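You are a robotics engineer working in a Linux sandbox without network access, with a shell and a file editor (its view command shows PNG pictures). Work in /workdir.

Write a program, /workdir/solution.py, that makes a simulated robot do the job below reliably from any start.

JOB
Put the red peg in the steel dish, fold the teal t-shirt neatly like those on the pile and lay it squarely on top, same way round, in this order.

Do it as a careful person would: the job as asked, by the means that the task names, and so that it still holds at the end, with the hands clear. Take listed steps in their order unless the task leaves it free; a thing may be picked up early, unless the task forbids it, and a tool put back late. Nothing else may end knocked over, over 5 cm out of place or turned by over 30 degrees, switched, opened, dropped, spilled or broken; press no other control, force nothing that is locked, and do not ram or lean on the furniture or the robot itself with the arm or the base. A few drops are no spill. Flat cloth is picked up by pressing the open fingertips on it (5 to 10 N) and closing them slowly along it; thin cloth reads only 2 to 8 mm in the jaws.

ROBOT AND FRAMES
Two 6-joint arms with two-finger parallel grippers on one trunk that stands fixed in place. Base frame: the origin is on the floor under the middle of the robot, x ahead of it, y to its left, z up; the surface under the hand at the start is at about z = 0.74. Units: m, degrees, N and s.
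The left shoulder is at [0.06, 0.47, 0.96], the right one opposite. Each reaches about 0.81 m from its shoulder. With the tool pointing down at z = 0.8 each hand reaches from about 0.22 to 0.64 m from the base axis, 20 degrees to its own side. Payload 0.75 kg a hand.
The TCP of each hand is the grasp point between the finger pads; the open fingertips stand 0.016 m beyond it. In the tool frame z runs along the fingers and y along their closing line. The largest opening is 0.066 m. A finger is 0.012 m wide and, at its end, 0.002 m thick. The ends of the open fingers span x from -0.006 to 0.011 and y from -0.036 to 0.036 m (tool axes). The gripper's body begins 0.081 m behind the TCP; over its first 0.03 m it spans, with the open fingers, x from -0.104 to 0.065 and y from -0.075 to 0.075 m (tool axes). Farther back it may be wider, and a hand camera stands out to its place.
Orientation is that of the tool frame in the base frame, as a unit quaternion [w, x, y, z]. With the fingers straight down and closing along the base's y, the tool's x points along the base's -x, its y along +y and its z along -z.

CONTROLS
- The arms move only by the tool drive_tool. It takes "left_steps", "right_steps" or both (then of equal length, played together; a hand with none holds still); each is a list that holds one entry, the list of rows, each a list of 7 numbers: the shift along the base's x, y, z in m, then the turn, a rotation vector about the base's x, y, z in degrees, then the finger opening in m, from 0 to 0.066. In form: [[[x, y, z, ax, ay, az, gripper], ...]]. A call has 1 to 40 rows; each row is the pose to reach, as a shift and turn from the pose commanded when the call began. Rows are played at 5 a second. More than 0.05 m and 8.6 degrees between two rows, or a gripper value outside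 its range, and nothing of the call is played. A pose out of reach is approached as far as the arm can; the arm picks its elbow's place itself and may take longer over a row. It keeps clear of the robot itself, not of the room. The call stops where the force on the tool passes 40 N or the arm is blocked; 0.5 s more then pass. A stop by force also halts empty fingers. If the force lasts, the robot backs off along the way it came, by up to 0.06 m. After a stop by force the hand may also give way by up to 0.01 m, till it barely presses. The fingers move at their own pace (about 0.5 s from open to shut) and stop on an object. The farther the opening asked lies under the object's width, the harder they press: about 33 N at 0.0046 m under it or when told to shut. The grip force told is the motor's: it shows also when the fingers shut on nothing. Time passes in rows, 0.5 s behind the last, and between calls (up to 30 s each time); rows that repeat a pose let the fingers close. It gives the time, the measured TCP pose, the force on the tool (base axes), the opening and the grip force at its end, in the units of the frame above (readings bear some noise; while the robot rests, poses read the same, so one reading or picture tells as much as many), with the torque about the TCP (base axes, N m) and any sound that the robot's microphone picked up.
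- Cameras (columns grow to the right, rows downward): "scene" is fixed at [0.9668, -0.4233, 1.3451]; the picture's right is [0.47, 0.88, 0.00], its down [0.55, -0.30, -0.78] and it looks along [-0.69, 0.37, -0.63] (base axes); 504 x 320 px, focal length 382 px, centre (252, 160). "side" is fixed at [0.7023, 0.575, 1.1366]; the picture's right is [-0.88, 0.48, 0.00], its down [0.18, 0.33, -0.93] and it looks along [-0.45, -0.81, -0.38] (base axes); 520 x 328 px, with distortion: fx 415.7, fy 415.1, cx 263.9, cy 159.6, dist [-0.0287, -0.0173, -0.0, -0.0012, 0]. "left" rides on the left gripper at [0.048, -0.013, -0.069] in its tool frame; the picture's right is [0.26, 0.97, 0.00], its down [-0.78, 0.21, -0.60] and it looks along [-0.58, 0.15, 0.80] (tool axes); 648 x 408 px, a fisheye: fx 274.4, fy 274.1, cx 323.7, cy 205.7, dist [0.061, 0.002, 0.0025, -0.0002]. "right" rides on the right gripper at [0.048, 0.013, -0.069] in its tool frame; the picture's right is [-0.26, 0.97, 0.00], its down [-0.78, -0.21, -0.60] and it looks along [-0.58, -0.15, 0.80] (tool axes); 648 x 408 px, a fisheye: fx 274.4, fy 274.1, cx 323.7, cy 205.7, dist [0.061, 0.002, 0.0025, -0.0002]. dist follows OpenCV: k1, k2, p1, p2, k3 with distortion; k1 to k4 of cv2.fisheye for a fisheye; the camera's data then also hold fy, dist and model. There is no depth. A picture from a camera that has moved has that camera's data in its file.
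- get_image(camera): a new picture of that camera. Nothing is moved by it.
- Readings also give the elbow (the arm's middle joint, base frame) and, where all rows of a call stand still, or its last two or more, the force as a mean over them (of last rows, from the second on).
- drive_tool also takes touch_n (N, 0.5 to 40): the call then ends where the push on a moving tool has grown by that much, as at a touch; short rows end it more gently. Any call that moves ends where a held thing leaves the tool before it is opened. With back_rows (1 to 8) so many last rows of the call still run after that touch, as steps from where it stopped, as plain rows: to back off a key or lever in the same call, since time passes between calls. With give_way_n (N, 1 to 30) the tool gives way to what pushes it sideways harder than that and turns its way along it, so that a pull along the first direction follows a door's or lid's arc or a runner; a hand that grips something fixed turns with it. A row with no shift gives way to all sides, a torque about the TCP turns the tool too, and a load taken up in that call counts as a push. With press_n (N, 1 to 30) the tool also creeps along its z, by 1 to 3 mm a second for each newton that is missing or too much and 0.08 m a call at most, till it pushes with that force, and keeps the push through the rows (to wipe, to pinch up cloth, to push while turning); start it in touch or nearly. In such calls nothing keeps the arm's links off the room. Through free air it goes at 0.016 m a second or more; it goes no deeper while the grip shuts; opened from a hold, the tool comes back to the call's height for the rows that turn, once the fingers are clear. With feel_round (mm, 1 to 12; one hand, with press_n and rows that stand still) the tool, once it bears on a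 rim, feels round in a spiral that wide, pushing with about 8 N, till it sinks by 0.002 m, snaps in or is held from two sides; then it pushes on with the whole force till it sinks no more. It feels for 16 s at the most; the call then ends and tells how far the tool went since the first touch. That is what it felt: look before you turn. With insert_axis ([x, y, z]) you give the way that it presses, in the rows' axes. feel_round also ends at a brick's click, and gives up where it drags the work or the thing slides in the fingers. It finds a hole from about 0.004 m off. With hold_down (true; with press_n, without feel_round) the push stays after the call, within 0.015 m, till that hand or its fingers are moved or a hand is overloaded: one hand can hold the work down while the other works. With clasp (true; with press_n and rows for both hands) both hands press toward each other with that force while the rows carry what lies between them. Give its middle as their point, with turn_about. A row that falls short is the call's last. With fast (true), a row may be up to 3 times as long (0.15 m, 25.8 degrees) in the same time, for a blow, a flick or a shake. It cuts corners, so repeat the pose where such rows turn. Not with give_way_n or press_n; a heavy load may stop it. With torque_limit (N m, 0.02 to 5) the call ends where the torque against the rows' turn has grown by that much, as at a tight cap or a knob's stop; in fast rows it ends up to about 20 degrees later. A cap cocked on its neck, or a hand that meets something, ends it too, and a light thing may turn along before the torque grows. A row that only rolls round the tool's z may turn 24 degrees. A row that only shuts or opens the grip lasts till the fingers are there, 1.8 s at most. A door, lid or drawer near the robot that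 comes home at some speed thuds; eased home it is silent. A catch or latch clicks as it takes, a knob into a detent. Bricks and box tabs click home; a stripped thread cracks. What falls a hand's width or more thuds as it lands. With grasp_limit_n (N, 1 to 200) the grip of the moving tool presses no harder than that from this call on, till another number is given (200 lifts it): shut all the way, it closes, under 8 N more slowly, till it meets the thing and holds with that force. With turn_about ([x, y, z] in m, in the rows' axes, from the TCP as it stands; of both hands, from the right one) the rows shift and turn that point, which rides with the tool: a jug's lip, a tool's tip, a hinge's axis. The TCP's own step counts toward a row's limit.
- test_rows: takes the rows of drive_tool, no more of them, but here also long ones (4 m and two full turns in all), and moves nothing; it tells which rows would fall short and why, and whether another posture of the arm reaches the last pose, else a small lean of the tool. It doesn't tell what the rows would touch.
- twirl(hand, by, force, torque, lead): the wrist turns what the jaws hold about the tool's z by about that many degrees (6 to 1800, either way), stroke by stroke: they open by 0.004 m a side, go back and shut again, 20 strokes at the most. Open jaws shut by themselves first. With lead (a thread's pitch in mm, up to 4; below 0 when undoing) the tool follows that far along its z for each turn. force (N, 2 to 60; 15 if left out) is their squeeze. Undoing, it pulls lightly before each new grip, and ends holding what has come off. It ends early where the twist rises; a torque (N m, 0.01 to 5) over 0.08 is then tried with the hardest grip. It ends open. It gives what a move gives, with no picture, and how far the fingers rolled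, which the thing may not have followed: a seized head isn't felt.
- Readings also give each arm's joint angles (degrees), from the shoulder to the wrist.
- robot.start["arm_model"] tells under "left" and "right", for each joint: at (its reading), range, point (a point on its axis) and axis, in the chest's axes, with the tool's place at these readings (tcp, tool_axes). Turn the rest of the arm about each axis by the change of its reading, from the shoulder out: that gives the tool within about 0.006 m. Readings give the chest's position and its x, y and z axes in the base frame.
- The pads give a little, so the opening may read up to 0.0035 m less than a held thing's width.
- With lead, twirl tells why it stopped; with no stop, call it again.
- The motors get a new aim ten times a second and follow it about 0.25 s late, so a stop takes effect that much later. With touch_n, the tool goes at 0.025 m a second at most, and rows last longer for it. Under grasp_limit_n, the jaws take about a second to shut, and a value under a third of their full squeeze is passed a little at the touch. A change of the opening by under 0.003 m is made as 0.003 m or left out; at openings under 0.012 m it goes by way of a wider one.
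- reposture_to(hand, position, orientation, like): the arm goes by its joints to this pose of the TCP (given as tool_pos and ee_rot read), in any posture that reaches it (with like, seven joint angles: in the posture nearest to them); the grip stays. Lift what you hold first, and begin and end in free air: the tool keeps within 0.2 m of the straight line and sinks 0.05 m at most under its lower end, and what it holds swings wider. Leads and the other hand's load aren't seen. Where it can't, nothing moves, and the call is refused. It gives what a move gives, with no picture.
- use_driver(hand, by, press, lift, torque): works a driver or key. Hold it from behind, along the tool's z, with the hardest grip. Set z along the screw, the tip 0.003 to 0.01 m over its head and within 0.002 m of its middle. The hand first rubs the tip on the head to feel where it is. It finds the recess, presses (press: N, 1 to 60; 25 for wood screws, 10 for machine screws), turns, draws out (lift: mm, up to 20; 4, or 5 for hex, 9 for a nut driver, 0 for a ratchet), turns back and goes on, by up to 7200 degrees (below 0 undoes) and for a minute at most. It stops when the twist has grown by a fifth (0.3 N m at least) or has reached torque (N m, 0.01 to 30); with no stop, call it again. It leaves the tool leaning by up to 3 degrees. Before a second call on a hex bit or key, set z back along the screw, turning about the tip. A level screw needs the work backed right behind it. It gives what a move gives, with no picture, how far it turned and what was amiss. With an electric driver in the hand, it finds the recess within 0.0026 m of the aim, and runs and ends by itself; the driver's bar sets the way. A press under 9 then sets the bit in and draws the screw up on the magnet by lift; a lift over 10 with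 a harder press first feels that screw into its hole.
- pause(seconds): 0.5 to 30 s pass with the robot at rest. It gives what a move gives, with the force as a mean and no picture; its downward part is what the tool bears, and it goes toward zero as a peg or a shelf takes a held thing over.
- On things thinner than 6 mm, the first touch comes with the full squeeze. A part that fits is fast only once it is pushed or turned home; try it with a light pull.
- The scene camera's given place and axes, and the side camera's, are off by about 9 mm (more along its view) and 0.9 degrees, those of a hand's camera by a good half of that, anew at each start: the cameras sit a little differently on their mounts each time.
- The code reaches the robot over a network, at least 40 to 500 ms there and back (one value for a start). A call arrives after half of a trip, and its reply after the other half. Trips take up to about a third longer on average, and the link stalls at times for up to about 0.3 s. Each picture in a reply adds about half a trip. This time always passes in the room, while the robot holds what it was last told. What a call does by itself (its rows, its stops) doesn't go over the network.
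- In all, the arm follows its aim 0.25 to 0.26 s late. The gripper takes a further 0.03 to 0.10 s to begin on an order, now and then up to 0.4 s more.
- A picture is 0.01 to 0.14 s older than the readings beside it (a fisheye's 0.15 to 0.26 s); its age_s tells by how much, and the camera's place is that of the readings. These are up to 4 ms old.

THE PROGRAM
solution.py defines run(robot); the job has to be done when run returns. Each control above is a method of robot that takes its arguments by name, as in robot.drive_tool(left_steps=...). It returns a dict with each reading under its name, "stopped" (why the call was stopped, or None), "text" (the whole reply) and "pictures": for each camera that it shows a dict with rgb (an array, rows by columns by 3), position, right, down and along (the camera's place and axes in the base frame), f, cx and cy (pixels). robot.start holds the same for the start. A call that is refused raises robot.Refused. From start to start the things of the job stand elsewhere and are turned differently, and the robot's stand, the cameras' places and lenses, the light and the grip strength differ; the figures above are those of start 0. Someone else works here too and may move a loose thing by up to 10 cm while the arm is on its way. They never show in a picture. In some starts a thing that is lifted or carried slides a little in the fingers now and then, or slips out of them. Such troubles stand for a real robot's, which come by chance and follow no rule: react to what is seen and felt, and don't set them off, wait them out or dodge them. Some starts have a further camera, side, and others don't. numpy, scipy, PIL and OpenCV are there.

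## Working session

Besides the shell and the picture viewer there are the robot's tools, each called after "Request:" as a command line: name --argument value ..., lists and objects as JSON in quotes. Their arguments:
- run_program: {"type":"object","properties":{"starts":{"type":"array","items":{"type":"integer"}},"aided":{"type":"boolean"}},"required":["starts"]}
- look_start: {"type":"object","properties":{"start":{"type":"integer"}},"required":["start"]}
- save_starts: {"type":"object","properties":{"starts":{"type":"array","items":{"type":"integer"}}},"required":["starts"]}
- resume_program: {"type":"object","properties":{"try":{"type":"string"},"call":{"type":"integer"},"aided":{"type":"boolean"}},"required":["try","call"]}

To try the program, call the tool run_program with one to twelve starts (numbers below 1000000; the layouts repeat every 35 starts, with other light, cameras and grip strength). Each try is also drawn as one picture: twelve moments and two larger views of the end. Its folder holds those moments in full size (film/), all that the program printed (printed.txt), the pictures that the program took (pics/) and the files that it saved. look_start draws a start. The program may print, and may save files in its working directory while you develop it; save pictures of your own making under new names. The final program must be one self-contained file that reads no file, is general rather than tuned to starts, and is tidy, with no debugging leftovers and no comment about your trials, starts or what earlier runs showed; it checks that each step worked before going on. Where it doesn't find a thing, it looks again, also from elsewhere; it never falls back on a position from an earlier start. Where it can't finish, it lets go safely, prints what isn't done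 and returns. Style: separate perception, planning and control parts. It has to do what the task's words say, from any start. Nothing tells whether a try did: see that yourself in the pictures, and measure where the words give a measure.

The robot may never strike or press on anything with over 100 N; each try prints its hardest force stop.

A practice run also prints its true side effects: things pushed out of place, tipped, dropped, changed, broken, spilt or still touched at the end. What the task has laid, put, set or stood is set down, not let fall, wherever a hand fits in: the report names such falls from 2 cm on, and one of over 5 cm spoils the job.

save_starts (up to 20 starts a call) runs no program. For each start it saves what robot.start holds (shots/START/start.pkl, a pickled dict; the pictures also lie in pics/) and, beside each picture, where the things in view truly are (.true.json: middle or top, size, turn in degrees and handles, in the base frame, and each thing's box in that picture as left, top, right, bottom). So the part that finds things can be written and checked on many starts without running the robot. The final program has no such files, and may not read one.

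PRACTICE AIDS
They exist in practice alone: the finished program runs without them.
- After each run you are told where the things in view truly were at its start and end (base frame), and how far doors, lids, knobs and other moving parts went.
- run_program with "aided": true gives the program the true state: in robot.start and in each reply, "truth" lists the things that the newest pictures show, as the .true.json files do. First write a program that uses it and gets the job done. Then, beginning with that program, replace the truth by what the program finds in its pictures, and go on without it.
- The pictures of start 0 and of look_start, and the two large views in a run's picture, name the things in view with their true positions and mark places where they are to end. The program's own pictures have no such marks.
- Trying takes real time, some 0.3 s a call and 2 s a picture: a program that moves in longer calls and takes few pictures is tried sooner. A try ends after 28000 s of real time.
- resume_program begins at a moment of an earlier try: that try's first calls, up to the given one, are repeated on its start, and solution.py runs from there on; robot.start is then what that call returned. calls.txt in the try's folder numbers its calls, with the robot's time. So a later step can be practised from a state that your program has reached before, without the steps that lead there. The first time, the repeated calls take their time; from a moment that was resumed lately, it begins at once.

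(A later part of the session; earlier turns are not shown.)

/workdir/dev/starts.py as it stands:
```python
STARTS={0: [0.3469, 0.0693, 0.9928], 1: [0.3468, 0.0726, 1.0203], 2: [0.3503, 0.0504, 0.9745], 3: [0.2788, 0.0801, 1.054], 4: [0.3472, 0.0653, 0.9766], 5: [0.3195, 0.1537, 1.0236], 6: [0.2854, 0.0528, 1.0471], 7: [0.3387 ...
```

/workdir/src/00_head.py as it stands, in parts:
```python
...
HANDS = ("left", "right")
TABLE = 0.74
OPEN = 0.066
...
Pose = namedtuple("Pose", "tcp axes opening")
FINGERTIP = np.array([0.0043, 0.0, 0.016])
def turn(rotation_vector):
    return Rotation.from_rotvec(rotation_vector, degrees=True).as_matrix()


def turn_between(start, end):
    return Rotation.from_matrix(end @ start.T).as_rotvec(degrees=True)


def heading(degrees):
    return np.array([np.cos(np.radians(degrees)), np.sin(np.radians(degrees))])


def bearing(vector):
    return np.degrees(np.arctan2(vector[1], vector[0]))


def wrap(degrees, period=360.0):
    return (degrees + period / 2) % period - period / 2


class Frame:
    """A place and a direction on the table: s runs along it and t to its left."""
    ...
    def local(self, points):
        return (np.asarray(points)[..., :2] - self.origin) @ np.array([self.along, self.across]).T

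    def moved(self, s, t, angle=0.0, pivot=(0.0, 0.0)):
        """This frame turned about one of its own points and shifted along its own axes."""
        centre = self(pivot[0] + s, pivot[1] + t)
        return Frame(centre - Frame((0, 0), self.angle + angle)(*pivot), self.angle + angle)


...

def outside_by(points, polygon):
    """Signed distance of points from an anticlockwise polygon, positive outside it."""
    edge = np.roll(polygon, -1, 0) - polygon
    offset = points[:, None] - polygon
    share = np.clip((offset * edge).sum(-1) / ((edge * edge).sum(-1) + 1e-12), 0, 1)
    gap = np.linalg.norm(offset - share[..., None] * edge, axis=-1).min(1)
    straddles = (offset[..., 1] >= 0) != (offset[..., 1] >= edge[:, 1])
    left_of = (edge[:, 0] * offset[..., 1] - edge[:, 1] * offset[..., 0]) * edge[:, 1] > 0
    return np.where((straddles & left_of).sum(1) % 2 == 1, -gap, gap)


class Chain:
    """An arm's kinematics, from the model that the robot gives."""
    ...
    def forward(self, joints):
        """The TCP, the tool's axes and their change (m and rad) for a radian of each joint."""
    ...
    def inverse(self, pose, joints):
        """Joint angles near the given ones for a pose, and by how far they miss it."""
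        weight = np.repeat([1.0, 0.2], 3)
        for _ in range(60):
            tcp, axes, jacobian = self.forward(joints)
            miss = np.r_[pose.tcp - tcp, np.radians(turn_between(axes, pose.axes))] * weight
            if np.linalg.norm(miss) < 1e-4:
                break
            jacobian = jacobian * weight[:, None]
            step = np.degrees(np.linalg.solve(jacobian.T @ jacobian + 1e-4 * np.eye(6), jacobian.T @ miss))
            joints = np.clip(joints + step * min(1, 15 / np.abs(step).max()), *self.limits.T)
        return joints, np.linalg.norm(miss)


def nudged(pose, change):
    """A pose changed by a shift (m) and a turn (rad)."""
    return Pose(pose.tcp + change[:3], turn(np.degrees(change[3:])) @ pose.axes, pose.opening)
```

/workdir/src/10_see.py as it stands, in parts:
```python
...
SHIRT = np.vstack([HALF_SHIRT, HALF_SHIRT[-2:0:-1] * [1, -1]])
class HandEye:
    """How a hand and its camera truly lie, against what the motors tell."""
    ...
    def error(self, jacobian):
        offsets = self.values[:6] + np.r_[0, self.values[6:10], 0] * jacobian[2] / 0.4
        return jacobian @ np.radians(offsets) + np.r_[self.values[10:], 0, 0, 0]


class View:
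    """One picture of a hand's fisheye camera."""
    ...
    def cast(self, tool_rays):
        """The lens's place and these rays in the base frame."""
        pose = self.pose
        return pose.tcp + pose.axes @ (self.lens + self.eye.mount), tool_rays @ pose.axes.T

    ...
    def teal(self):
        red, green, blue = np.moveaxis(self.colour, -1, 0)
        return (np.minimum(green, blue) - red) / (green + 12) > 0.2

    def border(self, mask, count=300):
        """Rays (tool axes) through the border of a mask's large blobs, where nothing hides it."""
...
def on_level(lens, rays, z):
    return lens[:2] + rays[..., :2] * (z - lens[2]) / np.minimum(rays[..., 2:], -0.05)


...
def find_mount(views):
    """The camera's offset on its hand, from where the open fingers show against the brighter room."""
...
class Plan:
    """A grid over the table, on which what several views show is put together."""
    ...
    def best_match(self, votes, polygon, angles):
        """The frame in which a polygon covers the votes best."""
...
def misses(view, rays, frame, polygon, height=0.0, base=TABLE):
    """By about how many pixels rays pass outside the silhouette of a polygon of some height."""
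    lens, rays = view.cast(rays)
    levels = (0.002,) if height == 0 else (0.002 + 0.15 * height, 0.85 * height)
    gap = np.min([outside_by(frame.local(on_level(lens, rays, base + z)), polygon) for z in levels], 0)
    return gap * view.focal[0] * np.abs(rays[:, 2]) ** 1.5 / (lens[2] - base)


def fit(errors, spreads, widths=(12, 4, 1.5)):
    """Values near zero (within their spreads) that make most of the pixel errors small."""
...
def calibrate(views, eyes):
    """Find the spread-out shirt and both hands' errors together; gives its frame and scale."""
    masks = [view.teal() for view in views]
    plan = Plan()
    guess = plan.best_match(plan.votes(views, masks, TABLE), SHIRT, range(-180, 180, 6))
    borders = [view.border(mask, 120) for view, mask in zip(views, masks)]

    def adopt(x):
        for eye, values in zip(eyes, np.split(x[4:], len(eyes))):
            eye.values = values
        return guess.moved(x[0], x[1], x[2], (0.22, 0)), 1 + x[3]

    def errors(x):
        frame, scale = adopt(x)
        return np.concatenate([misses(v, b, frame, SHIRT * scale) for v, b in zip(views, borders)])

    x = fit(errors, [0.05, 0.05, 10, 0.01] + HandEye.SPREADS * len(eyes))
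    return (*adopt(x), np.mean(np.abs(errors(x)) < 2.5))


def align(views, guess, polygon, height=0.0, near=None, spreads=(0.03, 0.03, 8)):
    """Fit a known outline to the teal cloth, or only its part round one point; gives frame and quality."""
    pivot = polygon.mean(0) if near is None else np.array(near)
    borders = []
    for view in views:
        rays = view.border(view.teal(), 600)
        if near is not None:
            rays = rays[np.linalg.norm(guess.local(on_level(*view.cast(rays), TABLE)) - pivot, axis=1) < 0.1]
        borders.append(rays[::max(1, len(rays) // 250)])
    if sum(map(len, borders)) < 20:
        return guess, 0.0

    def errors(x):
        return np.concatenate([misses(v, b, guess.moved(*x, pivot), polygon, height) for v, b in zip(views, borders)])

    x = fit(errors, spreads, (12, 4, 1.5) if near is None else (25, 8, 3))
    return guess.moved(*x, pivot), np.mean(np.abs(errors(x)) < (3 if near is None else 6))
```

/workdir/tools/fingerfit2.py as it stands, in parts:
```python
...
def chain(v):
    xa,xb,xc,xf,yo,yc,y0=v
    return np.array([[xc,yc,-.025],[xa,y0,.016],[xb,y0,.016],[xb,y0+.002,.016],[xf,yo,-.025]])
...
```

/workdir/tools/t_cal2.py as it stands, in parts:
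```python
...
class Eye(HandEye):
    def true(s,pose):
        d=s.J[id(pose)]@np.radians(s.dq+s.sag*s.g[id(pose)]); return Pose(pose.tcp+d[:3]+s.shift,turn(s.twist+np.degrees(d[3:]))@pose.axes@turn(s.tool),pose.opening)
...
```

```bash
cd /workdir; python3 - <<'E'
s=open('src/00_head.py').read()
s=s.replace('''def outside_by(''','''def cut(polygon, start, end):
    """The part of a polygon to the left of the line through two points."""
    offset, line = polygon - start, np.subtract(end, start)
    side = line[0] * offset[:, 1] - line[1] * offset[:, 0]
    kept = []
    for a, b, side_a, side_b in zip(polygon, np.roll(polygon, -1, 0), side, np.roll(side, -1)):
        if side_a >= 0:
            kept.append(a)
        if side_a * side_b < 0:
            kept.append(a + (b - a) * side_a / (side_a - side_b))
    return np.array(kept) if len(kept) > 2 else polygon


def outside_by(''')
open('src/00_head.py','w').write(s)
s=open('src/10_see.py').read()
a=s.index('def align')
s=s[:a]+'''class Garment:
    """The shirt as it lies: its frame (at the middle of the hem, toward the collar) and its folds.

    A fold is told by where it passes the two ends of the part that is left: "left" and "right" by
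    their t at the hem and at the shoulder, "waist" by its s at the right and at the left.
    """

    def __init__(self, frame, scale, folds=None):
        self.frame, self.scale, self.folds = frame, scale, dict(folds or {})
        self.length = SHIRT[:, 0].max() * scale

    def but(self, frame=None, **folds):
        return Garment(frame or self.frame, self.scale, {**self.folds, **folds})

    @property
    def thickness(self):
        return (0.0, 0.010, 0.012, 0.028)[len(self.folds)]

    @property
    def outline(self):
        outline = SHIRT * self.scale
        for name, (a, b) in self.folds.items():
            line = {"left": ((self.length, b), (0, a)), "right": ((0, a), (self.length, b)),
                    "waist": ((b, 0.1), (a, -0.1))}[name]
            outline = cut(outline, *line)
        return outline


def align(views, guess, near=None, reach=0.03, slack=0.015, base=TABLE):
    """Fit a garment to what the views show, or only round one of its points; gives it and the fit's quality."""
    pivot = guess.outline.mean(0) if near is None else np.array(near)
    borders = []
    for view in views:
        rays = view.border(view.teal(), 600)
        if near is not None:
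            rays = rays[np.linalg.norm(guess.frame.local(on_level(*view.cast(rays), base)) - pivot, axis=1) < 0.1]
        borders.append(rays[::max(1, len(rays) // 200)])
    if sum(map(len, borders)) < 20:
        return guess, 0.0

    def adopt(x):
        folds = {name: fold + x[3 + 2 * i:5 + 2 * i] for i, (name, fold) in enumerate(guess.folds.items())}
        return guess.but(guess.frame.moved(*x[:3], pivot), **folds)

    def errors(x):
        shirt = adopt(x)
        outline = shirt.outline
        return np.concatenate([misses(view, rays, shirt.frame, outline, shirt.thickness, base)
                               for view, rays in zip(views, borders)])

    spreads = [reach, reach, 8 if near is None else 2] + [slack] * 2 * len(guess.folds)
    x = fit(errors, spreads, (15, 5, 2) if near is None else (25, 8, 4))
    return adopt(x), np.mean(np.abs(errors(x)) < (4 if near is None else 8))


def search(views, guess, angles=range(-30, 31, 3)):
    """Find a garment anywhere on the table, turned about as guessed."""
    plan = Plan()
    votes = plan.votes(views, [view.teal() for view in views], TABLE + guess.thickness / 2)
    frame = plan.best_match(votes, guess.outline, [guess.frame.angle + angle for angle in angles])
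    return align(views, guess.but(frame))


'''
s=s.replace('''    return (*adopt(x), np.mean(np.abs(errors(x)) < 2.5))''','''    return Garment(*adopt(x)), np.mean(np.abs(errors(x)) < 2.5)''').replace("gives its frame and scale.","gives it and the fit's quality.")
open('src/10_see.py','w').write(s)
E
cat > src/30_ctl.py <<'E'
# ======================================================================================
# Control
# ======================================================================================

class Arm:
    """One arm: where it is, where it is aimed, and what must be commanded to get it there."""

    # The joints trail their command by about this much (degrees), as their friction holds them back.
    LAG = np.array([0.25, 1.1, 0.9, 0.7, 0.6, 0.5])

    def __init__(self, hand, start):
        self.hand = hand
        self.chain = Chain(start, hand)
        self.eye = HandEye()
        self.read(start)
        self.lag = np.zeros(6)
        self.sent = self.reading
        self.stay()

    def read(self, reply):
        w, x, y, z = reply[self.hand + "_ee_rot"]
        self.reading = Pose(np.array(reply[self.hand + "_tool_pos"], float),
                            Rotation.from_quat([x, y, z, w]).as_matrix(),
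                            float(np.clip(reply[self.hand + "_width"], 0, OPEN)))
        self.joints = np.array(reply[self.hand + "_joint angles"], float)[Chain.JOINTS]
        self.jacobian = self.chain.forward(self.joints)[2]
        self.force = np.array(reply[self.hand + "_wrist_force"])

    @property
    def pose(self):
        return nudged(self.reading, self.eye.error(self.jacobian))

    @property
    def tip(self):
        pose = self.pose
        return pose.tcp + pose.axes @ FINGERTIP

    def stay(self, opening=None):
        """Aim at where the hand is."""
        self.aim = self.pose._replace(opening=self.reading.opening if opening is None else opening)
        self.aim_joints, self.aim_jacobian = self.joints, self.jacobian

    def command_for(self, pose):
        """Aim at the next pose; gives the command that makes up for the arm's errors and friction."""
        told = nudged(pose, -self.eye.error(self.aim_jacobian))
        joints = self.chain.inverse(told, self.aim_joints)[0]
        self.lag = np.clip(self.lag + 2 * (joints - self.aim_joints), -self.LAG, self.LAG)
        self.aim, self.aim_joints, self.aim_jacobian = pose, joints, self.chain.forward(joints)[2]
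        return nudged(pose, self.aim_jacobian @ np.radians(self.lag) - self.eye.error(self.aim_jacobian))

    def rows_for(self, poses):
        origin, rows = self.sent, []
        for pose in poses:
            command = self.command_for(pose)
            shift, twist = command.tcp - self.sent.tcp, turn_between(self.sent.axes, command.axes)
            shift *= min(1, 0.049 / (np.linalg.norm(shift) + 1e-9))
            twist *= min(1, 8.4 / (np.linalg.norm(twist) + 1e-9))
            self.sent = nudged(self.sent, np.r_[shift, np.radians(twist)])
            rows.append([*map(float, self.sent.tcp - origin.tcp), *map(float, turn_between(origin.axes, self.sent.axes)),
                         float(np.clip(pose.opening, 0, OPEN))])
        return rows

    def learn(self, share):
        """Let later commands make up for a share of what the hand has missed its command by."""
        felt = nudged(self.reading, self.aim_jacobian @ np.radians(self.lag))
        miss = np.r_[felt.tcp - self.sent.tcp, np.radians(turn_between(self.sent.axes, felt.axes))]
        self.sent = nudged(self.sent, share * miss)


class Rig:
    """Both arms and their cameras."""

    def __init__(self, robot):
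        self.robot = robot
        self.arms = {hand: Arm(hand, robot.start) for hand in HANDS}

    def __getitem__(self, hand):
        return self.arms[hand]

    def _note(self, reply):
        self.reply = reply
        for arm in self.arms.values():
            arm.read(reply)

    def view(self, hand, reply=None):
        reply = reply or self.robot.get_image(camera=hand)
        self._note(reply)
        arm = self[hand]
        return View(reply["pictures"][hand], arm.reading, arm.jacobian, arm.eye)

    def move(self, paths, step=0.045, twist=8.0, rows=1, touching=False, **options):
        """Move hands together along lists of poses of equal length; tells whether they got through."""
        paths = {hand: [self[hand].aim] + (path if isinstance(path, list) else [path]) for hand, path in paths.items()}
        poses = {hand: [] for hand in paths}
        for legs in zip(*(zip(path, path[1:]) for path in paths.values())):
            count = int(np.ceil(max(rows, *(np.linalg.norm(b.tcp - a.tcp) / step for a, b in legs),
                                    *(np.linalg.norm(turn_between(a.axes, b.axes)) / twist for a, b in legs)) - 1e-6))
            for hand, (a, b) in zip(paths, legs):
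                poses[hand] += [blend(a, b, (k + 1) / count) for k in range(count)]
        for first in range(0, len(poses[next(iter(poses))]), 40):
            steps = {hand + "_steps": [self[hand].rows_for(poses[hand][first:first + 40])] for hand in poses}
            self._note(self.robot.drive_tool(**steps, **options))
            halted = bool(self.reply["stopped"]) or "out of reach" in self.reply["text"]
            for hand in poses:
                if halted:
                    self[hand].stay(self[hand].aim.opening)
                if halted or not touching:
                    self[hand].learn(1.0 if halted else 0.6)
            if halted:
                return False
        return True

    def aims(self, hands, shift=(0, 0, 0), opening=None):
        """The hands' aims, shifted or with another opening."""
        return {hand: Pose(self[hand].aim.tcp + shift, self[hand].aim.axes,
                           self[hand].aim.opening if opening is None else opening) for hand in hands}


E
python3 - <<'E'
s=open('/workdir/src/00_head.py').read()
s+='''def blend(a, b, share):
    return Pose(a.tcp + share * (b.tcp - a.tcp), turn(share * turn_between(a.axes, b.axes)) @ a.axes,
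                a.opening + share * (b.opening - a.opening))


'''
open('/workdir/src/00_head.py','w').write(s)
E
cat > src/20_plan.py <<'E'
# ======================================================================================
# Planning
# ======================================================================================

SHOULDERS = {"left": np.array([0.06, 0.47]), "right": np.array([0.06, -0.47])}
WRIST_REACH = 0.555
WRIST_TO_TIP = 0.21


def tip_pose(spot, height, axes, opening):
    """The pose with the fingertips over a spot and the lowest of them so high above the table."""
    rise = 0.005 * abs(axes[2, 0]) + opening / 2 * abs(axes[2, 1])
    return Pose(np.r_[spot, TABLE + height + rise] - axes @ FINGERTIP, axes, opening)


def tool_axes(yaw, tilt=0.0, lean=0.0):
    """Fingers down, with the camera facing yaw; tilt swings them that way and lean to the left of it."""
    return Rotation.from_euler("ZYX", [yaw, -tilt, lean], degrees=True).as_matrix() @ np.diag([-1.0, 1.0, -1.0])


def hand_pose(spot, height, yaw, tilt=0.0, lean=0.0, opening=OPEN):
    return tip_pose(spot, height, tool_axes(yaw, tilt, lean), opening)


def reaching_pose(hand, spot, height, yaw, opening=0.0):
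    """Like hand_pose, but slanted away from the shoulder as far as the reach needs."""
    away = np.subtract(spot, SHOULDERS[hand])
    distance = np.linalg.norm(away)
    slant = np.degrees(np.arcsin(np.clip((distance - WRIST_REACH + 0.015) / WRIST_TO_TIP, 0, 0.75)))
    return tip_pose(spot, height, turn(slant * np.array([away[1], -away[0], 0]) / distance) @ tool_axes(yaw), opening)


def slide_paths(start, end, spots, yaws, heights):
    """Fingertip paths that come down on cloth, press on it and take it from one frame to another."""
    pivot = np.mean(list(spots.values()), 0)
    angle = wrap(end.angle - start.angle)
    shift = start.local(end(*pivot)) - pivot
    count = int(max(2, np.linalg.norm(shift) / 0.02, abs(angle) / 5.5))
    paths = {}
    for hand, spot in spots.items():
        spread = (np.array(spot) - pivot) * 0.02

        def at(share, height):
            frame = start.moved(*shift * share, angle * share, pivot)
            return reaching_pose(hand, frame(*(spot + spread * share)), height, yaws[hand] + angle * share)

        top, press = heights
        paths[hand] = ([at(0, top + 0.045)], [at(0, top + 0.02), at(0, top + 0.003), at(0, press), at(0, press)]
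                       + [at(share, press) for share in np.linspace(0, 1, count + 1)[1:]]
                       + [at(1, press), at(1, top + 0.02), at(1, top + 0.06)])
    return paths


class EdgeGrip:
    """A pinch across the cloth's edge: one finger pins the cloth, the other sweeps the edge against it."""

    def __init__(self, edge, inward, facing, tilt, bite, opening=0.045, lean=5.0):
        self.edge, self.inward, self.facing, self.tilt = np.array(edge), inward, facing, tilt
        self.bite, self.opening, self.lean = bite, opening, lean

    @property
    def spot(self):
        return self.edge + self.bite * heading(self.inward)

    def pose(self, spot, height, opening, lean, twist=0.0):
        """The hand at any spot; a positive lean points the fingers inward."""
        return hand_pose(spot, height, self.inward + twist + 90 * self.facing, self.tilt, -self.facing * lean, opening)

    def at_edge(self, height, opening=None):
        opening = self.opening if opening is None else opening
        return self.pose(self.spot - opening / 2 * heading(self.inward), height, opening, self.lean)

    def fold_path(self, landing, twist, rise, height, lean):
        """An arch from the grip to where it is laid down, with the fingers ending up leaning back."""
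        span = np.linalg.norm(landing - self.spot)
        path = []
        for angle in np.linspace(0, np.pi, 13)[1:]:
            share = (1 - np.cos(angle)) / 2
            path.append(self.pose(self.spot + share * (landing - self.spot),
                                  0.004 + share * (height - 0.004) + rise * span / 2 * np.sin(angle), 0.0,
                                  self.lean + share * (-lean - self.lean), share * twist))
        return path


E
cat > dev/dbg.py <<'E'
import pickle,time
LOG=open('log.txt','w')
def log(*a): print(*a,file=LOG,flush=True)
BODY=np.array([[x,y,z] for x,yy in((-0.104,0.04),(-0.03,0.075),(0.065,0.075)) for y in(-yy,yy) for z in(-0.081,-0.111)])
PICS=[]; TAG=['']
def tag(t): TAG[0]=t; log('==',t)
def truth(r,name):
    for t in r.get('truth',[]):
        if t['name']==name: return t
_cf=Arm.command_for
def cf(s,pose):
    c=_cf(s,pose); q=s.aim_joints; e=np.linalg.norm(s.chain.forward(q)[0]+s.eye.error(s.aim_jacobian)[:3]-pose.tcp)
    if e>0.006 or q[1]>67.5 or q[2]<12: log('  UNREACHABLE',s.hand,np.round(pose.tcp,3),round(e,3),q.round())
    B=pose.tcp+BODY@pose.axes.T
    if ((B[:,0]<0.162)&(B[:,2]<0.905)).any(): log('  PLATE',s.hand,np.round(pose.tcp,3))
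    if B[:,2].min()<0.755: log('  TABLE',s.hand,np.round(pose.tcp,3))
    return c
Arm.command_for=cf
_mv=Rig.move; NCALL=[0]
def mv(s,paths,**kw):
    ok=_mv(s,paths,**kw); r=s.reply
    for h in paths:
        a=s[h]; log(f"t={r['clock']:.1f} {h} tip {np.round(a.tip,3)} err {np.round((a.pose.tcp-a.aim.tcp)*1000)} dR {np.round(turn_between(a.aim.axes,a.pose.axes),1)} F {a.force} w {r[h+'_width']}")
    ex=[l for l in r['text'].split('\n') if l and not l.startswith(('clock','left_','right_','chest','left joints','right joints'))]
    if ex or not ok: log('  !!',ok,r['stopped'],ex)
    return ok
Rig.move=mv
_vw=Rig.view
def vw(s,hand,reply=None):
    v=_vw(s,hand,reply); PICS.append((TAG[0],hand,v)); sh=truth(s.reply,'teal t-shirt')
    if sh and str(sh)!=getattr(s,'lastsh',''): s.lastsh=str(sh); log('  truth',{k:x for k,x in sh.items() if k not in('name','corners','box')})
    return v
Rig.view=vw
def scene(rig):
    r=rig.robot.get_image(camera='scene')
    if 'pictures' in r: PICS.append((TAG[0],'scene',r['pictures']['scene']))
def dump():
    out=[]
    for t,h,v in PICS:
        if isinstance(v,dict): out.append((t,h,v)); continue
        p=v.pose; A=v.lens_axes@p.axes.T
        out.append((t,h,dict(rgb=v.rgb,position=v.cast(np.zeros(3))[0],right=A[0],down=A[1],along=A[2],f=v.focal[0],fy=v.focal[1],cx=v.centre[0],cy=v.centre[1],dist=v.distortion,model='fisheye',clear=np.packbits(v.clear),
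            raw=dict(reading=tuple(v.reading),jacobian=v.jacobian,lens=v.lens,lens_axes=v.lens_axes,values=v.eye.values,mount=v.eye.mount))))
    pickle.dump(out,open('pics.pkl','wb'))
def show(g,q=None): log('  SHIRT',g.frame.origin.round(3),round(g.frame.angle,1),{k:np.round(v,3).tolist() for k,v in g.folds.items()},'q',q and round(q,2))
def which(robot):
    return min(STARTS,key=lambda k:np.abs(np.array(STARTS[k])-robot.start['left_tool_pos']).sum())
E
cat > dev/x1.py <<'E'
def legs(paths,i): return {h:p[i] for h,p in paths.items()}
def survey(rig,spots,yaws=(0,0),h=0.27):
    rig.move({k:hand_pose(p,h,y) for k,p,y in zip(HANDS,spots,yaws)})
    return [rig.view(k) for k in HANDS]
def do_calibrate(rig):
    tag('cal'); views=[rig.view(h,rig.robot.start) for h in HANDS]
    for l,r in ((((0.32,0.20),0.27,0,0),((0.30,-0.15),0.27,0,0)),(((0.50,0.22),0.20,0,12),((0.48,-0.14),0.20,20,15)),(((0.50,0.27),0.16,-80,20),((0.45,-0.10),0.18,80,25)),(((0.29,0.30),0.14,-60,10),((0.30,-0.05),0.14,60,15))):
        rig.move({'left':hand_pose(*l),'right':hand_pose(*r)}); views+=[rig.view(h) for h in HANDS]
    for h in HANDS: rig[h].eye.mount=find_mount([v for v in views if v.eye is rig[h].eye])
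    shirt,q=calibrate(views,[rig[h].eye for h in HANDS]); show(shirt,q); log('  scale',shirt.scale,[rig[h].eye.values.round(3) for h in HANDS])
    return shirt
def slide(rig,shirt,G,spots,yaws,press=-0.010):
    P=slide_paths(shirt.frame,G,spots,yaws,(shirt.thickness,press+shirt.thickness/2))
    rig.move(legs(P,0)); rig.move(legs(P,1),step=0.03,touching=True)
    return shirt.but(G)
def relocate(rig,shirt,spots,t,**kw):
    tag(t); s,q=search(survey(rig,spots,**kw),shirt); show(s,q); return s
def grip_all(rig,shirt,specs,V,t):
    """specs: hand -> (s,t, inward angle in shirt, facing, tilt, bite)"""
    def make(h,F):
        s,tt,a,f,tilt,bite=specs[h]; return EdgeGrip(F(s,tt),F.angle+a,f,tilt,bite,V.get('g',0.045),V.get('l0',5))
    G={h:make(h,shirt.frame) for h in specs}; Fs={}
    rig.move({h:g.at_edge(0.04+shirt.thickness)._replace(opening=OPEN) for h,g in G.items()}); tag(t+' hover')
    for h in specs:
        s,q=align([rig.view(h)],shirt,near=specs[h][:2],reach=0.015,slack=0.003); g=make(h,s.frame); log('  local',h,((g.edge-G[h].edge)*1000).round(),round(q,2)); G[h]=g; Fs[h]=s.frame
    rig.move({h:g.at_edge(0.02+shirt.thickness) for h,g in G.items()})
    d=V.get('press',-0.008)
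    rig.move({h:g.at_edge(d) for h,g in G.items()},step=0.012,touching=True)
    log('  bite',{h:round(float((rig[h].tip[:2]-g.edge)@heading(g.inward)+g.opening/2),4) for h,g in G.items()})
    rig.move({h:g.at_edge(d,0.0) for h,g in G.items()},rows=7,touching=True)
    tag(t+' pinch'); [rig.view(h) for h in specs]
    return G,Fs
def let_go(rig,hands,direction,V):
    g=V.get('gr',0.014); d=np.r_[direction,0]; P={}
    for h in hands:
        a=rig[h].aim; up=np.array([0,0,g/2*abs(a.axes[2,1])]); k=V.get('comb',0.035)
        P[h]=[Pose(a.tcp+up,a.axes,g)]*4+[Pose(a.tcp+up+d*k*w,a.axes,g) for w in(1/3,2/3,1)]+[Pose(a.tcp+up+d*k+[0,0,z],a.axes,g) for z in(0.025,0.06)]
    rig.move(P)
def sidefold(rig,shirt,sg,V,t):
    w=V.get('w',0.088); sk=V.get('skew',0); k=shirt.scale; sc=V.get('sc',0.30); b=V.get('bite',0.02)
    specs={'left':(sc*k,sg*(0.237+(sc-0.30)*0.571)*k,-sg*(90-sk),-sg,V.get('tl',20),V.get('biteL',b)),'right':(0.025,sg*0.167*k,-sg*90,sg,V.get('tr',25),b)}
    G,Fs=grip_all(rig,shirt,specs,V,t); P={}
    for h,g in G.items():
        s,tt=Fs[h].local(g.spot); P[h]=g.fold_path(Fs[h](s,sg*2*w-tt),-2*sg*sk if h=='left' else 0,V.get('rise',0.7),V.get('z1',0.014),V.get('l1',20))
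    rig.move(P,step=0.03); tag(t+' over'); [rig.view(h) for h in G]
    let_go(rig,HANDS,-sg*shirt.frame.across,V)
    return shirt.but(**{'left' if sg>0 else 'right':np.array([sg*0.094]*2)})
def halffold(rig,shirt,V):
    mid=(shirt.folds['left'][0]+shirt.folds['right'][0])/2; b=V.get('hb',0.025); tt=V.get('ht',0.06)
    specs={'left':(0,mid+tt,0,-1,35,b),'right':(0,mid-tt,0,1,35,b)}
    G,Fs=grip_all(rig,shirt,specs,V,'half'); F=shirt.frame; H=V.get('H',0.25)
    P={h:[g.pose(g.spot-0.02*F.along*w,0.004+H*w,0,g.lean*(1-w)) for w in np.linspace(0,1,10)[1:]] for h,g in G.items()}
    rig.move(P); tag('half lifted'); scene(rig)
    sh=truth(rig.robot.get_image(camera='scene'),'teal t-shirt')
    neck=F.local(sh['neck'])[0] if sh else 0.26
    log('  neck at',round(neck,3)); end=neck-V.get('short',0.005)-b; fold=neck-0.218
    P={}
    for h,g in G.items():
        t0=F.local(g.spot)[1]; P[h]=[g.pose(F(fold,t0),0.19,0,0)]
        for a in np.linspace(0,np.pi/2,9)[1:]: P[h].append(g.pose(F(fold+(end-fold)*np.sin(a),t0),0.025+0.165*np.cos(a)*(1-0.25*np.sin(a)),0,-V.get('hl',10)*np.sin(a)))
    rig.move(P,step=0.03); tag('half over'); [rig.view(h) for h in G]
    let_go(rig,HANDS,F.along,{**V,'comb':0.02})
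    return shirt.but(F.moved(neck-0.436,0),waist=np.array([0.215,0.215]))
VAR={0:{},3:dict(skew=30),6:dict(l0=0,bite=0.016),7:dict(l0=10,bite=0.025),9:dict(skew=30,biteL=0.03,gr=0.03,comb=0.015),11:dict(sc=0.32,l0=8,skew=15,z1=0.01,rise=0.55),4:dict(biteL=0.055,l0=0,g=0.04),1:dict(skew=30,l0=10,rise=0.9,press=-0.014)}
def run(robot):
    rig=Rig(robot); V=VAR.get(which(robot),{}); log(V)
    try:
        shirt=do_calibrate(rig); tag('slide1')
        shirt=slide(rig,shirt,Frame((0.49,-0.11),90),{'left':(0.33,0.07),'right':(0.06,-0.07)},{'left':-30,'right':10})
        shirt=relocate(rig,shirt,((0.36,0.18),(0.36,-0.15)),'rot')
        shirt=sidefold(rig,shirt,1,V,'near')
        shirt=relocate(rig,shirt,((0.44,0.20),(0.44,-0.13)),'near'); tag('slide2')
        shirt=slide(rig,shirt,Frame((0.375,-0.15),94),{'left':(0.39,-0.03),'right':(0.06,-0.04)},{'left':-30,'right':40})
        shirt=relocate(rig,shirt,((0.38,0.18),(0.38,-0.15)),'slid')
        shirt=sidefold(rig,shirt,-1,V,'far')
        shirt=relocate(rig,shirt,((0.34,0.18),(0.36,-0.13)),'far'); scene(rig); tag('slide3')
        shirt=slide(rig,shirt,Frame((0.265,0.0),0),{'left':(0.24,0.05),'right':(0.05,-0.05)},{'left':10,'right':100})
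        shirt=relocate(rig,shirt,((0.50,0.16),(0.33,-0.13)),'strip',yaws=(-60,60),h=0.22)
        shirt=halffold(rig,shirt,V)
        shirt=relocate(rig,shirt,((0.42,0.14),(0.36,-0.14)),'half',yaws=(-70,70),h=0.2); scene(rig)
    finally: dump()
E
cat > tools/mk.sh <<'E'
#!/bin/bash
cd /workdir; cat src/[0-3]*.py dev/starts.py dev/dbg.py "$@" > solution.py
E
chmod +x tools/mk.sh; tools/mk.sh dev/x1.py
cat > tools/dry.py <<'E'
# offline check: perfect robot, perception stubbed out
import sys,os,pickle,numpy as np,importlib.util,json,glob
from scipy.spatial.transform import Rotation as Rot
class Fake:
    class Refused(Exception): pass
    def __init__(s,k,S):
        s.start=pickle.load(open(f'/workdir/shots/{k}/start.pkl','rb')); s.T={}; s.S=S
        for f in glob.glob(f'/workdir/shots/{k}/pics/*.true.json'):
            for t in json.load(open(f))['things']: s.T[t['name']]=t
        s.r=dict(s.start); s.r['text']=''; s.r['stopped']=None; s.K={h:S.Chain(s.start,h) for h in S.HANDS}
    def drive_tool(s,left_steps=None,right_steps=None,**kw):
        r=dict(s.r); tr={}
        for h,st in(('left',left_steps),('right',right_steps)):
            q=r[h+'_ee_rot']; R=Rot.from_quat([*q[1:],q[0]]); p=np.array(r[h+'_tool_pos']); tr[h]=[(p,R)]*40
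            if st:
                a=np.array(st[0]); n=len(a); assert n<=40
                assert np.linalg.norm(np.diff(np.vstack([np.zeros(3),a[:,:3]]),axis=0),axis=1).max()<=0.05
                tr[h]=[(p+x[:3],Rot.from_rotvec(x[3:6],degrees=True)*R) for x in a]
                j=np.array(r[h+'_joint angles'])[[0,1,3,4,5,6]]
                for p,R in tr[h][::3]+tr[h][-1:]: j=s.K[h].inverse(s.S.Pose(p,R.as_matrix(),0),j)[0]
                r[h+'_joint angles']=np.insert(j,2,0)
                r[h+'_tool_pos']=p.tolist(); q=R.as_quat(); r[h+'_ee_rot']=[q[3],*q[:3]]; r[h+'_width']=max(0.003,a[-1,6])
        B=np.array([[x,y,z] for x,yy in((-0.104,0.04),(-0.06,0.04),(-0.03,0.075),(0.02,0.075),(0.065,0.075)) for y in(-yy,0,yy) for z in(-0.081,-0.115,-0.15)]+[[0,y,z] for y in(-.036,.036) for z in(0.016,-0.03)])
        g=min(np.linalg.norm((tr['left'][i][0]+tr['left'][i][1].apply(B))[:,None]-(tr['right'][i][0]+tr['right'][i][1].apply(B)),axis=-1).min() for i in range(n))
        if g<0.04: s.S.log('  HANDS CLOSE',round(g,3))
        r['clock']+=n*0.2+0.6; s.r=r; return r
    def get_image(s,camera): return s.r
    def pause(s,seconds): return s.r
for k in map(int,sys.argv[1].split(',')):
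    os.chdir('/tmp'); sp=importlib.util.spec_from_file_location('S','/workdir/solution.py'); S=importlib.util.module_from_spec(sp); sp.loader.exec_module(S)
    f=Fake(k,S); sh=f.T['teal t-shirt']; oc=np.array(sh['own_corners'])[:,:2]; hem=(oc[0]+oc[1])/2
    S.Arm.LAG=np.zeros(6); S.dump=lambda:0; S.find_mount=lambda v:np.zeros(3); S.FAKE=f
    S.calibrate=lambda v,e:(S.Garment(S.Frame(hem,S.bearing(np.array(sh['neck'][:2])-hem)),1.0),1.0)
    S.align=lambda v,g,**k:(g,1.0); S.search=lambda v,g,*a,**k:(g,1.0)
    if os.path.exists('/workdir/tools/stubs.py'): exec(open('/workdir/tools/stubs.py').read())
    S.run(f); t=''; bad={}
    for l in open('/tmp/log.txt').read().split('\n'):
        if l.startswith('=='): t=l
        if l.startswith(('  UNR','  PLA','  TAB','  HAN')): bad.setdefault((t,*l.split()[:2]),[]).append(l)
    print('start',k,'clock %.0f'%f.r['clock']); [print('  ',k[0],len(b),b[len(b)//2]) for k,b in bad.items()]
E
python3 tools/dry.py 0,3,4,1,11
```

```text
start 0 clock 87
   == near over 5   UNREACHABLE left [0.571 0.191 0.774] 0.111 [ 20.  70.   9.  25. 103. -70.]
   == near over 1   UNREACHABLE right [ 0.501 -0.087  0.774] 0.0 [ 31.  69.  34.  31.  84. -69.]
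   == near 13   UNREACHABLE left [0.503 0.196 0.937] 0.029 [ 27.  70.   2.  24. 126.  11.]
   == slide2 21   UNREACHABLE left [0.5   0.272 0.751] 0.164 [ 24.  70.   2.   0. 126.  -4.]
   == slid 19   UNREACHABLE left [0.449 0.176 0.96 ] 0.065 [ 36.  70.   2.  11. 126.  27.]
   == far hover 12   UNREACHABLE left [0.588 0.167 0.751] 0.171 [ 23.  70.   2.  22. 116. -53.]
   == far pinch 19   UNREACHABLE left [0.44  0.157 0.857] 0.098 [ 40.  70.   2.  24. 126.   1.]
   == far over 9   UNREACHABLE left [0.296 0.146 0.774] 0.233 [  45.   70.    2.  -24.  126. -107.]
   == far over 3   PLATE left [0.273 0.145 0.799]
   == far 12   UNREACHABLE left [0.314 0.165 0.946] 0.17 [ 48.  70.   2. -43. 126. -68.]
   == slide3 39   UNREACHABLE left [0.349 0.099 0.752] 0.167 [ 52.  70.   2.  -3. 126.  39.]
   == slide3 2   HANDS CLOSE 0.017
   == strip 14   UNREACHABLE left [0.468 0.143 0.953] 0.043 [ 38.  70.   2.   5. 126. -21.]
   == strip 1   HANDS CLOSE 0.037
   == half hover 12   UNREACHABLE left [0.273 0.066 0.752] 0.209 [ 68.  70.   2.  21. 126.  40.]
   == half pinch 9   UNREACHABLE left [0.278 0.066 0.901] 0.126 [ 66.  70.   2.  28. 126.  44.]
   == half lifted 16   UNREACHABLE left [0.413 0.066 0.902] 0.071 [ 40.  70.   2.  47. 126.   4.]
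   == half over 9   UNREACHABLE left [0.504 0.066 0.784] 0.177 [ 31.  70.   2.  42. 123. -34.]
   == half 6   UNREACHABLE left [0.454 0.112 0.919] 0.022 [ 39.  70.   2.  18. 126. -18.]
start 3 clock 88
   == rot 3   PLATE left [0.259 0.189 0.819]
   == near hover 11   PLATE left [0.254 0.192 0.751]
   == near pinch 2   PLATE left [0.273 0.201 0.786]
   == near pinch 2   UNREACHABLE left [0.539 0.198 0.771] 0.114 [ 24.  70.   7.  18. 113. -96.]
   == near over 9   UNREACHABLE left [0.551 0.198 0.774] 0.107 [ 23.  70.   8.  17. 112. -97.]
   == near over 1   UNREACHABLE right [ 0.501 -0.087  0.774] 0.0 [ 31.  69.  35.  31.  84. -69.]
   == near 4   UNREACHABLE left [0.55  0.199 0.87 ] 0.017 [ 23.  70.   8.  19. 115. -71.]
   == slid 2   UNREACHABLE left [0.595 0.165 0.81 ] 0.094 [ 23.  70.   4.  20. 101. -90.]
   == far hover 12   UNREACHABLE left [0.589 0.168 0.751] 0.143 [ 23.  70.   6.  20.  97. -92.]
   == far pinch 19   UNREACHABLE left [0.439 0.167 0.859] 0.105 [ 39.  70.   2.  26. 126.   5.]
   == far over 9   UNREACHABLE left [0.293 0.153 0.774] 0.276 [  56.   70.    2.  -64.  126. -103.]
   == far over 5   PLATE left [0.27  0.152 0.774]
   == far 12   UNREACHABLE left [0.313 0.168 0.946] 0.165 [ 51.  70.   2. -51. 126. -56.]
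   == far 2   PLATE left [0.282 0.156 0.866]
   == slide3 39   UNREACHABLE left [0.349 0.099 0.752] 0.167 [ 52.  70.   2.  -3. 126.  39.]
   == slide3 2   HANDS CLOSE 0.017
   == strip 14   UNREACHABLE left [0.468 0.143 0.953] 0.043 [ 38.  70.   2.   5. 126. -21.]
   == strip 1   HANDS CLOSE 0.037
   == half hover 12   UNREACHABLE left [0.273 0.066 0.752] 0.209 [ 68.  70.   2.  21. 126.  40.]
   == half pinch 9   UNREACHABLE left [0.278 0.066 0.901] 0.126 [ 66.  70.   2.  28. 126.  44.]
   == half lifted 16   UNREACHABLE left [0.413 0.066 0.902] 0.071 [ 40.  70.   2.  47. 126.   4.]
   == half over 9   UNREACHABLE left [0.504 0.066 0.784] 0.177 [ 31.  70.   2.  42. 123. -34.]
   == half 6   UNREACHABLE left [0.454 0.112 0.919] 0.023 [ 39.  70.   2.  18. 126. -18.]
start 4 clock 85
   == near over 1   UNREACHABLE right [ 0.501 -0.087  0.774] 0.0 [ 31.  69.  34.  31.  84. -69.]
   == slide3 2   HANDS CLOSE 0.017
   == strip 1   HANDS CLOSE 0.037
start 1 clock 90
   == rot 3   PLATE left [0.257 0.188 0.82 ]
   == near hover 11   PLATE left [0.253 0.192 0.747]
   == near pinch 3   PLATE left [0.272 0.2   0.793]
   == near pinch 4   UNREACHABLE left [0.537 0.198 0.787] 0.105 [ 24.  70.   6.  18. 115. -95.]
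   == near over 9   UNREACHABLE left [0.551 0.198 0.774] 0.057 [ 23.  70.  19.  17. 106. -99.]
   == near over 1   UNREACHABLE right [ 0.501 -0.087  0.774] 0.0 [ 31.  69.  34.  31.  84. -69.]
   == near 4   UNREACHABLE left [0.55  0.199 0.87 ] 0.013 [ 23.  65.  19.  19. 110. -73.]
   == slid 3   UNREACHABLE left [0.582 0.166 0.826] 0.085 [ 24.  70.   2.  20. 106. -81.]
   == far hover 12   UNREACHABLE left [0.59  0.168 0.747] 0.165 [ 24.  70.   2.  19. 101. -92.]
   == far hover 5   UNREACHABLE right [ 0.545 -0.116  0.748] 0.007 [ 28.  70.  34.  28.  76. -76.]
   == far pinch 4   UNREACHABLE left [0.564 0.174 0.807] 0.046 [ 24.  70.  13.  20. 100. -89.]
   == far over 5   PLATE left [0.27  0.152 0.774]
   == far 2   PLATE left [0.282 0.156 0.866]
   == slide3 2   HANDS CLOSE 0.017
   == strip 1   HANDS CLOSE 0.037
start 11 clock 87
   == rot 3   PLATE left [0.247 0.208 0.82 ]
   == near hover 11   PLATE left [0.243 0.212 0.752]
   == near pinch 2   PLATE left [0.263 0.216 0.782]
   == near pinch 2   UNREACHABLE left [0.549 0.215 0.767] 0.067 [  20.   70.   18. -159. -103.   93.]
   == near over 9   UNREACHABLE left [0.56  0.215 0.77 ] 0.148 [  20.   70.    2. -158. -105.   96.]
   == near over 1   UNREACHABLE right [ 0.501 -0.087  0.77 ] 0.0 [ 31.  69.  34.  31.  84. -69.]
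   == near 14   UNREACHABLE left [0.504 0.206 0.942] 0.088 [  25.   70.    2. -161. -105.  175.]
   == slide2 21   UNREACHABLE left [0.5   0.272 0.751] 0.19 [  24.   70.    2. -175. -105.  175.]
   == slid 20   UNREACHABLE left [0.463 0.183 0.949] 0.113 [  33.   70.    2. -168. -105.  175.]
   == far hover 12   UNREACHABLE left [0.599 0.188 0.752] 0.162 [  21.   70.    2. -159. -101.  102.]
   == far pinch 19   UNREACHABLE left [0.438 0.182 0.843] 0.142 [  34.   70.    2. -162. -105.  175.]
   == far over 9   UNREACHABLE left [0.282 0.169 0.77 ] 0.273 [  62.   70.    2. -175. -105.  175.]
   == far over 5   PLATE left [0.259 0.167 0.77 ]
   == far 12   UNREACHABLE left [0.309 0.175 0.944] 0.223 [  54.   70.    2. -175. -105.  175.]
   == far 2   PLATE left [0.273 0.17  0.862]
   == slide3 39   UNREACHABLE left [0.349 0.099 0.752] 0.197 [  53.   70.    2. -175. -105.  175.]
   == slide3 2   HANDS CLOSE 0.017
   == strip 14   UNREACHABLE left [0.468 0.143 0.953] 0.092 [  38.   70.    2. -175. -105.  160.]
   == strip 1   HANDS CLOSE 0.037
   == half hover 12   UNREACHABLE left [0.272 0.066 0.752] 0.237 [  59.   70.    2. -146. -105.  175.]
   == half pinch 9   UNREACHABLE left [0.278 0.066 0.901] 0.152 [  55.   70.    2. -141. -105.  175.]
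   == half lifted 16   UNREACHABLE left [0.413 0.066 0.902] 0.076 [  40.   70.    2. -141. -105.  175.]
   == half over 9   UNREACHABLE left [0.504 0.066 0.784] 0.158 [  32.   70.    2. -141. -105.  148.]
   == half 6   UNREACHABLE left [0.454 0.112 0.919] 0.068 [  38.   70.    2. -166. -105.  159.]
```

```bash
cd /workdir; python3 - <<'E'
s=open('src/00_head.py').read()
s=s.replace('''            step = np.degrees(np.linalg.solve(jacobian.T @ jacobian + 1e-4 * np.eye(6), jacobian.T @ miss))
            joints = np.clip(joints + step * min(1, 15 / np.abs(step).max()), *self.limits.T)
''','''            pull = jacobian.T @ miss
            free = np.where(pull > 0, joints < self.limits[:, 1], joints > self.limits[:, 0])
            jacobian = jacobian * free
            damping = 1e-4 + 0.2 * np.linalg.norm(miss)
            step = np.degrees(np.linalg.solve(jacobian.T @ jacobian + damping * np.eye(6), jacobian.T @ miss))
            joints = np.clip(joints + step, *self.limits.T)
''')
open('src/00_head.py','w').write(s)
s=open('dev/x1.py').read()
s=s.replace("Frame((0.49,-0.11),90)","Frame((0.476,-0.095),85)").replace("V.get('tl',20)","V.get('tl',25)").replace("V.get('z1',0.014),V.get('l1',20))","V.get('z1',0.014),V.get('l1',20) if h=='right' else 8)").replace("V.get('comb',0.035)","V.get('comb',0.03)")
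s=s.replace("{'left':10,'right':100}","{'left':74,'right':34}").replace("((0.50,0.16),(0.33,-0.13))","((0.52,0.17),(0.33,-0.15))").replace("Frame((0.375,-0.15),94)","Frame((0.37,-0.15),92)")
open('dev/x1.py','w').write(s)
E
tools/mk.sh dev/x1.py; python3 tools/dry.py 0,3,4,1,11
```

```text
start 0 clock 87
   == slid 1   UNREACHABLE left [0.6   0.161 0.81 ] 0.0 [ 22.  68.  28.  25.  80. -71.]
   == far hover 9   UNREACHABLE left [0.6   0.161 0.752] 0.003 [ 22.  70.  34.  26.  71. -74.]
   == slide3 1   HANDS CLOSE 0.04
start 3 clock 89
   == rot 2   PLATE left [0.261 0.225 0.8  ]
   == near hover 11   PLATE left [0.267 0.228 0.752]
   == near pinch 1   UNREACHABLE left [0.55  0.211 0.772] 0.0 [  20.   70.   31. -158.  -94.   72.]
   == near over 9   UNREACHABLE left [0.56  0.21  0.773] 0.005 [  20.   70.   30. -158.  -93.   72.]
   == near 5   UNREACHABLE left [0.46  0.201 1.003] 0.024 [  26.   20.   75. -168.  -80.  175.]
   == slide2 10   UNREACHABLE left [0.39  0.242 0.751] 0.007 [  30.   32.  110. -169.  -37.  175.]
   == slid 13   UNREACHABLE left [0.398 0.179 1.013] 0.039 [  28.   10.   91. -161.  -72.  175.]
   == far hover 12   UNREACHABLE left [0.595 0.162 0.752] 0.022 [  22.   70.   33. -156.  -79.   79.]
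   == far pinch 2   UNREACHABLE left [0.577 0.169 0.786] 0.008 [  22.   70.   27. -156.  -88.   83.]
   == far over 3   PLATE left [0.282 0.158 0.798]
   == far 11   UNREACHABLE left [0.318 0.171 0.946] 0.026 [  39.    2.  115. -164.  -50.  175.]
   == slide3 4   UNREACHABLE left [0.335 0.154 0.962] 0.065 [  35.    2.  131. -120.  -26.  175.]
   == slide3 1   HANDS CLOSE 0.04
start 4 clock 86
   == slide3 1   HANDS CLOSE 0.04
start 1 clock 91
   == rot 3   PLATE left [0.27  0.221 0.822]
   == near hover 11   PLATE left [0.266 0.228 0.747]
   == near pinch 2   PLATE left [0.285 0.234 0.793]
   == near pinch 1   UNREACHABLE left [0.55  0.211 0.772] 0.0 [  20.   70.   31. -158.  -94.   72.]
   == near over 9   UNREACHABLE left [0.56  0.21  0.773] 0.005 [  20.   70.   30. -158.  -93.   72.]
   == near 5   UNREACHABLE left [0.46  0.201 1.003] 0.024 [  26.   20.   75. -168.  -80.  175.]
   == slide2 10   UNREACHABLE left [0.39  0.242 0.751] 0.007 [  30.   32.  110. -169.  -37.  175.]
   == slid 14   UNREACHABLE left [0.412 0.177 0.999] 0.028 [  30.   14.   86. -164.  -74.  175.]
   == far hover 12   UNREACHABLE left [0.597 0.161 0.747] 0.032 [  23.   70.   33. -157.  -81.   80.]
   == far pinch 4   UNREACHABLE left [0.571 0.168 0.808] 0.011 [  23.   70.   23. -156.  -94.   86.]
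   == far over 3   PLATE left [0.282 0.158 0.798]
   == far 11   UNREACHABLE left [0.318 0.171 0.946] 0.026 [  39.    2.  115. -164.  -50.  175.]
   == slide3 4   UNREACHABLE left [0.335 0.154 0.962] 0.065 [  35.    2.  130. -120.  -26.  175.]
   == slide3 1   HANDS CLOSE 0.04
start 11 clock 88
   == rot 3   PLATE left [0.262 0.241 0.822]
   == near hover 9   PLATE left [0.254 0.248 0.753]
   == near over 5   UNREACHABLE left [0.59  0.224 0.769] 0.007 [ 17.  70.  31.  24.  87. -97.]
   == slid 2   UNREACHABLE left [0.612 0.18  0.811] 0.017 [ 20.  70.  23.  26.  88. -85.]
   == far hover 12   UNREACHABLE left [0.606 0.182 0.752] 0.018 [ 20.  70.  33.  26.  78. -90.]
   == far pinch 2   UNREACHABLE left [0.586 0.185 0.782] 0.004 [ 20.  70.  28.  26.  86. -87.]
   == far over 3   PLATE left [0.273 0.174 0.794]
   == slide3 1   HANDS CLOSE 0.04
   == strip 14   UNREACHABLE left [0.49  0.154 0.956] 0.031 [  44.   28.   74.  165.  -68. -175.]
```

```bash
cd /workdir; python3 - <<'E'
s=open('src/00_head.py').read()
s=s.replace("joints = np.clip(joints + step, *self.limits.T)","joints = np.clip(joints + step * min(1, 10 / np.abs(step).max()), *self.limits.T)")
open('src/00_head.py','w').write(s)
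s=open('dev/x1.py').read()
s=s.replace("Frame((0.476,-0.095),85)","Frame((0.478,-0.085),84)").replace("Frame((0.37,-0.15),92)","Frame((0.372,-0.14),94)").replace("V.get('tl',25)","V.get('tl',25 if sg>0 else 28)")
a=s.index("VAR="); b=s.index("def run")
s=s[:a]+"VAR={0:{},3:dict(skew=15),6:dict(l0=0,bite=0.016),7:dict(l0=10,bite=0.025),9:dict(skew=15,biteL=0.03,gr=0.03,comb=0.015),11:dict(l0=8,z1=0.01,rise=0.55),4:dict(biteL=0.055,l0=0,g=0.04),1:dict(l0=10,rise=0.9,press=-0.014,comb=0.02)}\n"+s[b:]
open('dev/x1.py','w').write(s)
E
tools/mk.sh dev/x1.py; python3 tools/dry.py 0,3,4,1,11,9,6,7
```

```text
start 0 clock 88
   == slide3 1   HANDS CLOSE 0.04
start 3 clock 88
   == near over 4   UNREACHABLE left [0.584 0.213 0.798] 0.005 [ 18.  70.  25.  24.  93. -95.]
   == slid 1   UNREACHABLE left [0.592 0.179 0.81 ] 0.0 [ 20.  70.  24.  28.  87. -84.]
   == far hover 10   UNREACHABLE left [0.589 0.179 0.752] 0.004 [ 20.  70.  35.  29.  77. -90.]
   == far over 3   PLATE left [0.276 0.162 0.798]
   == slide3 1   HANDS CLOSE 0.04
   == strip 15   UNREACHABLE left [0.522 0.166 0.976] 0.034 [  41.   34.   58.  168.  -82. -175.]
start 4 clock 87
   == slide3 1   HANDS CLOSE 0.04
start 1 clock 91
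   == far hover 7   UNREACHABLE left [0.593 0.18  0.748] 0.002 [ 19.  70.  36.  31.  74. -78.]
   == far hover 7   UNREACHABLE right [ 0.542 -0.106  0.748] 0.002 [ 29.  70.  35.  28.  75. -75.]
   == slide3 1   HANDS CLOSE 0.04
start 11 clock 88
   == far hover 1   UNREACHABLE left [0.592 0.18  0.753] 0.0 [ 19.  68.  39.  30.  72. -78.]
   == far hover 1   UNREACHABLE right [ 0.542 -0.106  0.753] 0.0 [ 29.  68.  39.  27.  72. -75.]
   == slide3 1   HANDS CLOSE 0.04
start 9 clock 88
   == far hover 5   UNREACHABLE left [0.582 0.181 0.752] 0.0 [ 20.  70.  35.  29.  77. -90.]
   == slide3 1   HANDS CLOSE 0.04
   == strip 15   UNREACHABLE left [0.522 0.166 0.976] 0.034 [  41.   34.   58.  168.  -82. -175.]
start 6 clock 88
   == slide3 1   HANDS CLOSE 0.04
start 7 clock 88
   == far hover 3   UNREACHABLE left [0.588 0.179 0.754] 0.0 [ 19.  69.  37.  31.  74. -78.]
   == far hover 3   UNREACHABLE right [ 0.537 -0.106  0.754] 0.0 [ 29.  69.  37.  28.  75. -75.]
   == slide3 1   HANDS CLOSE 0.04
```

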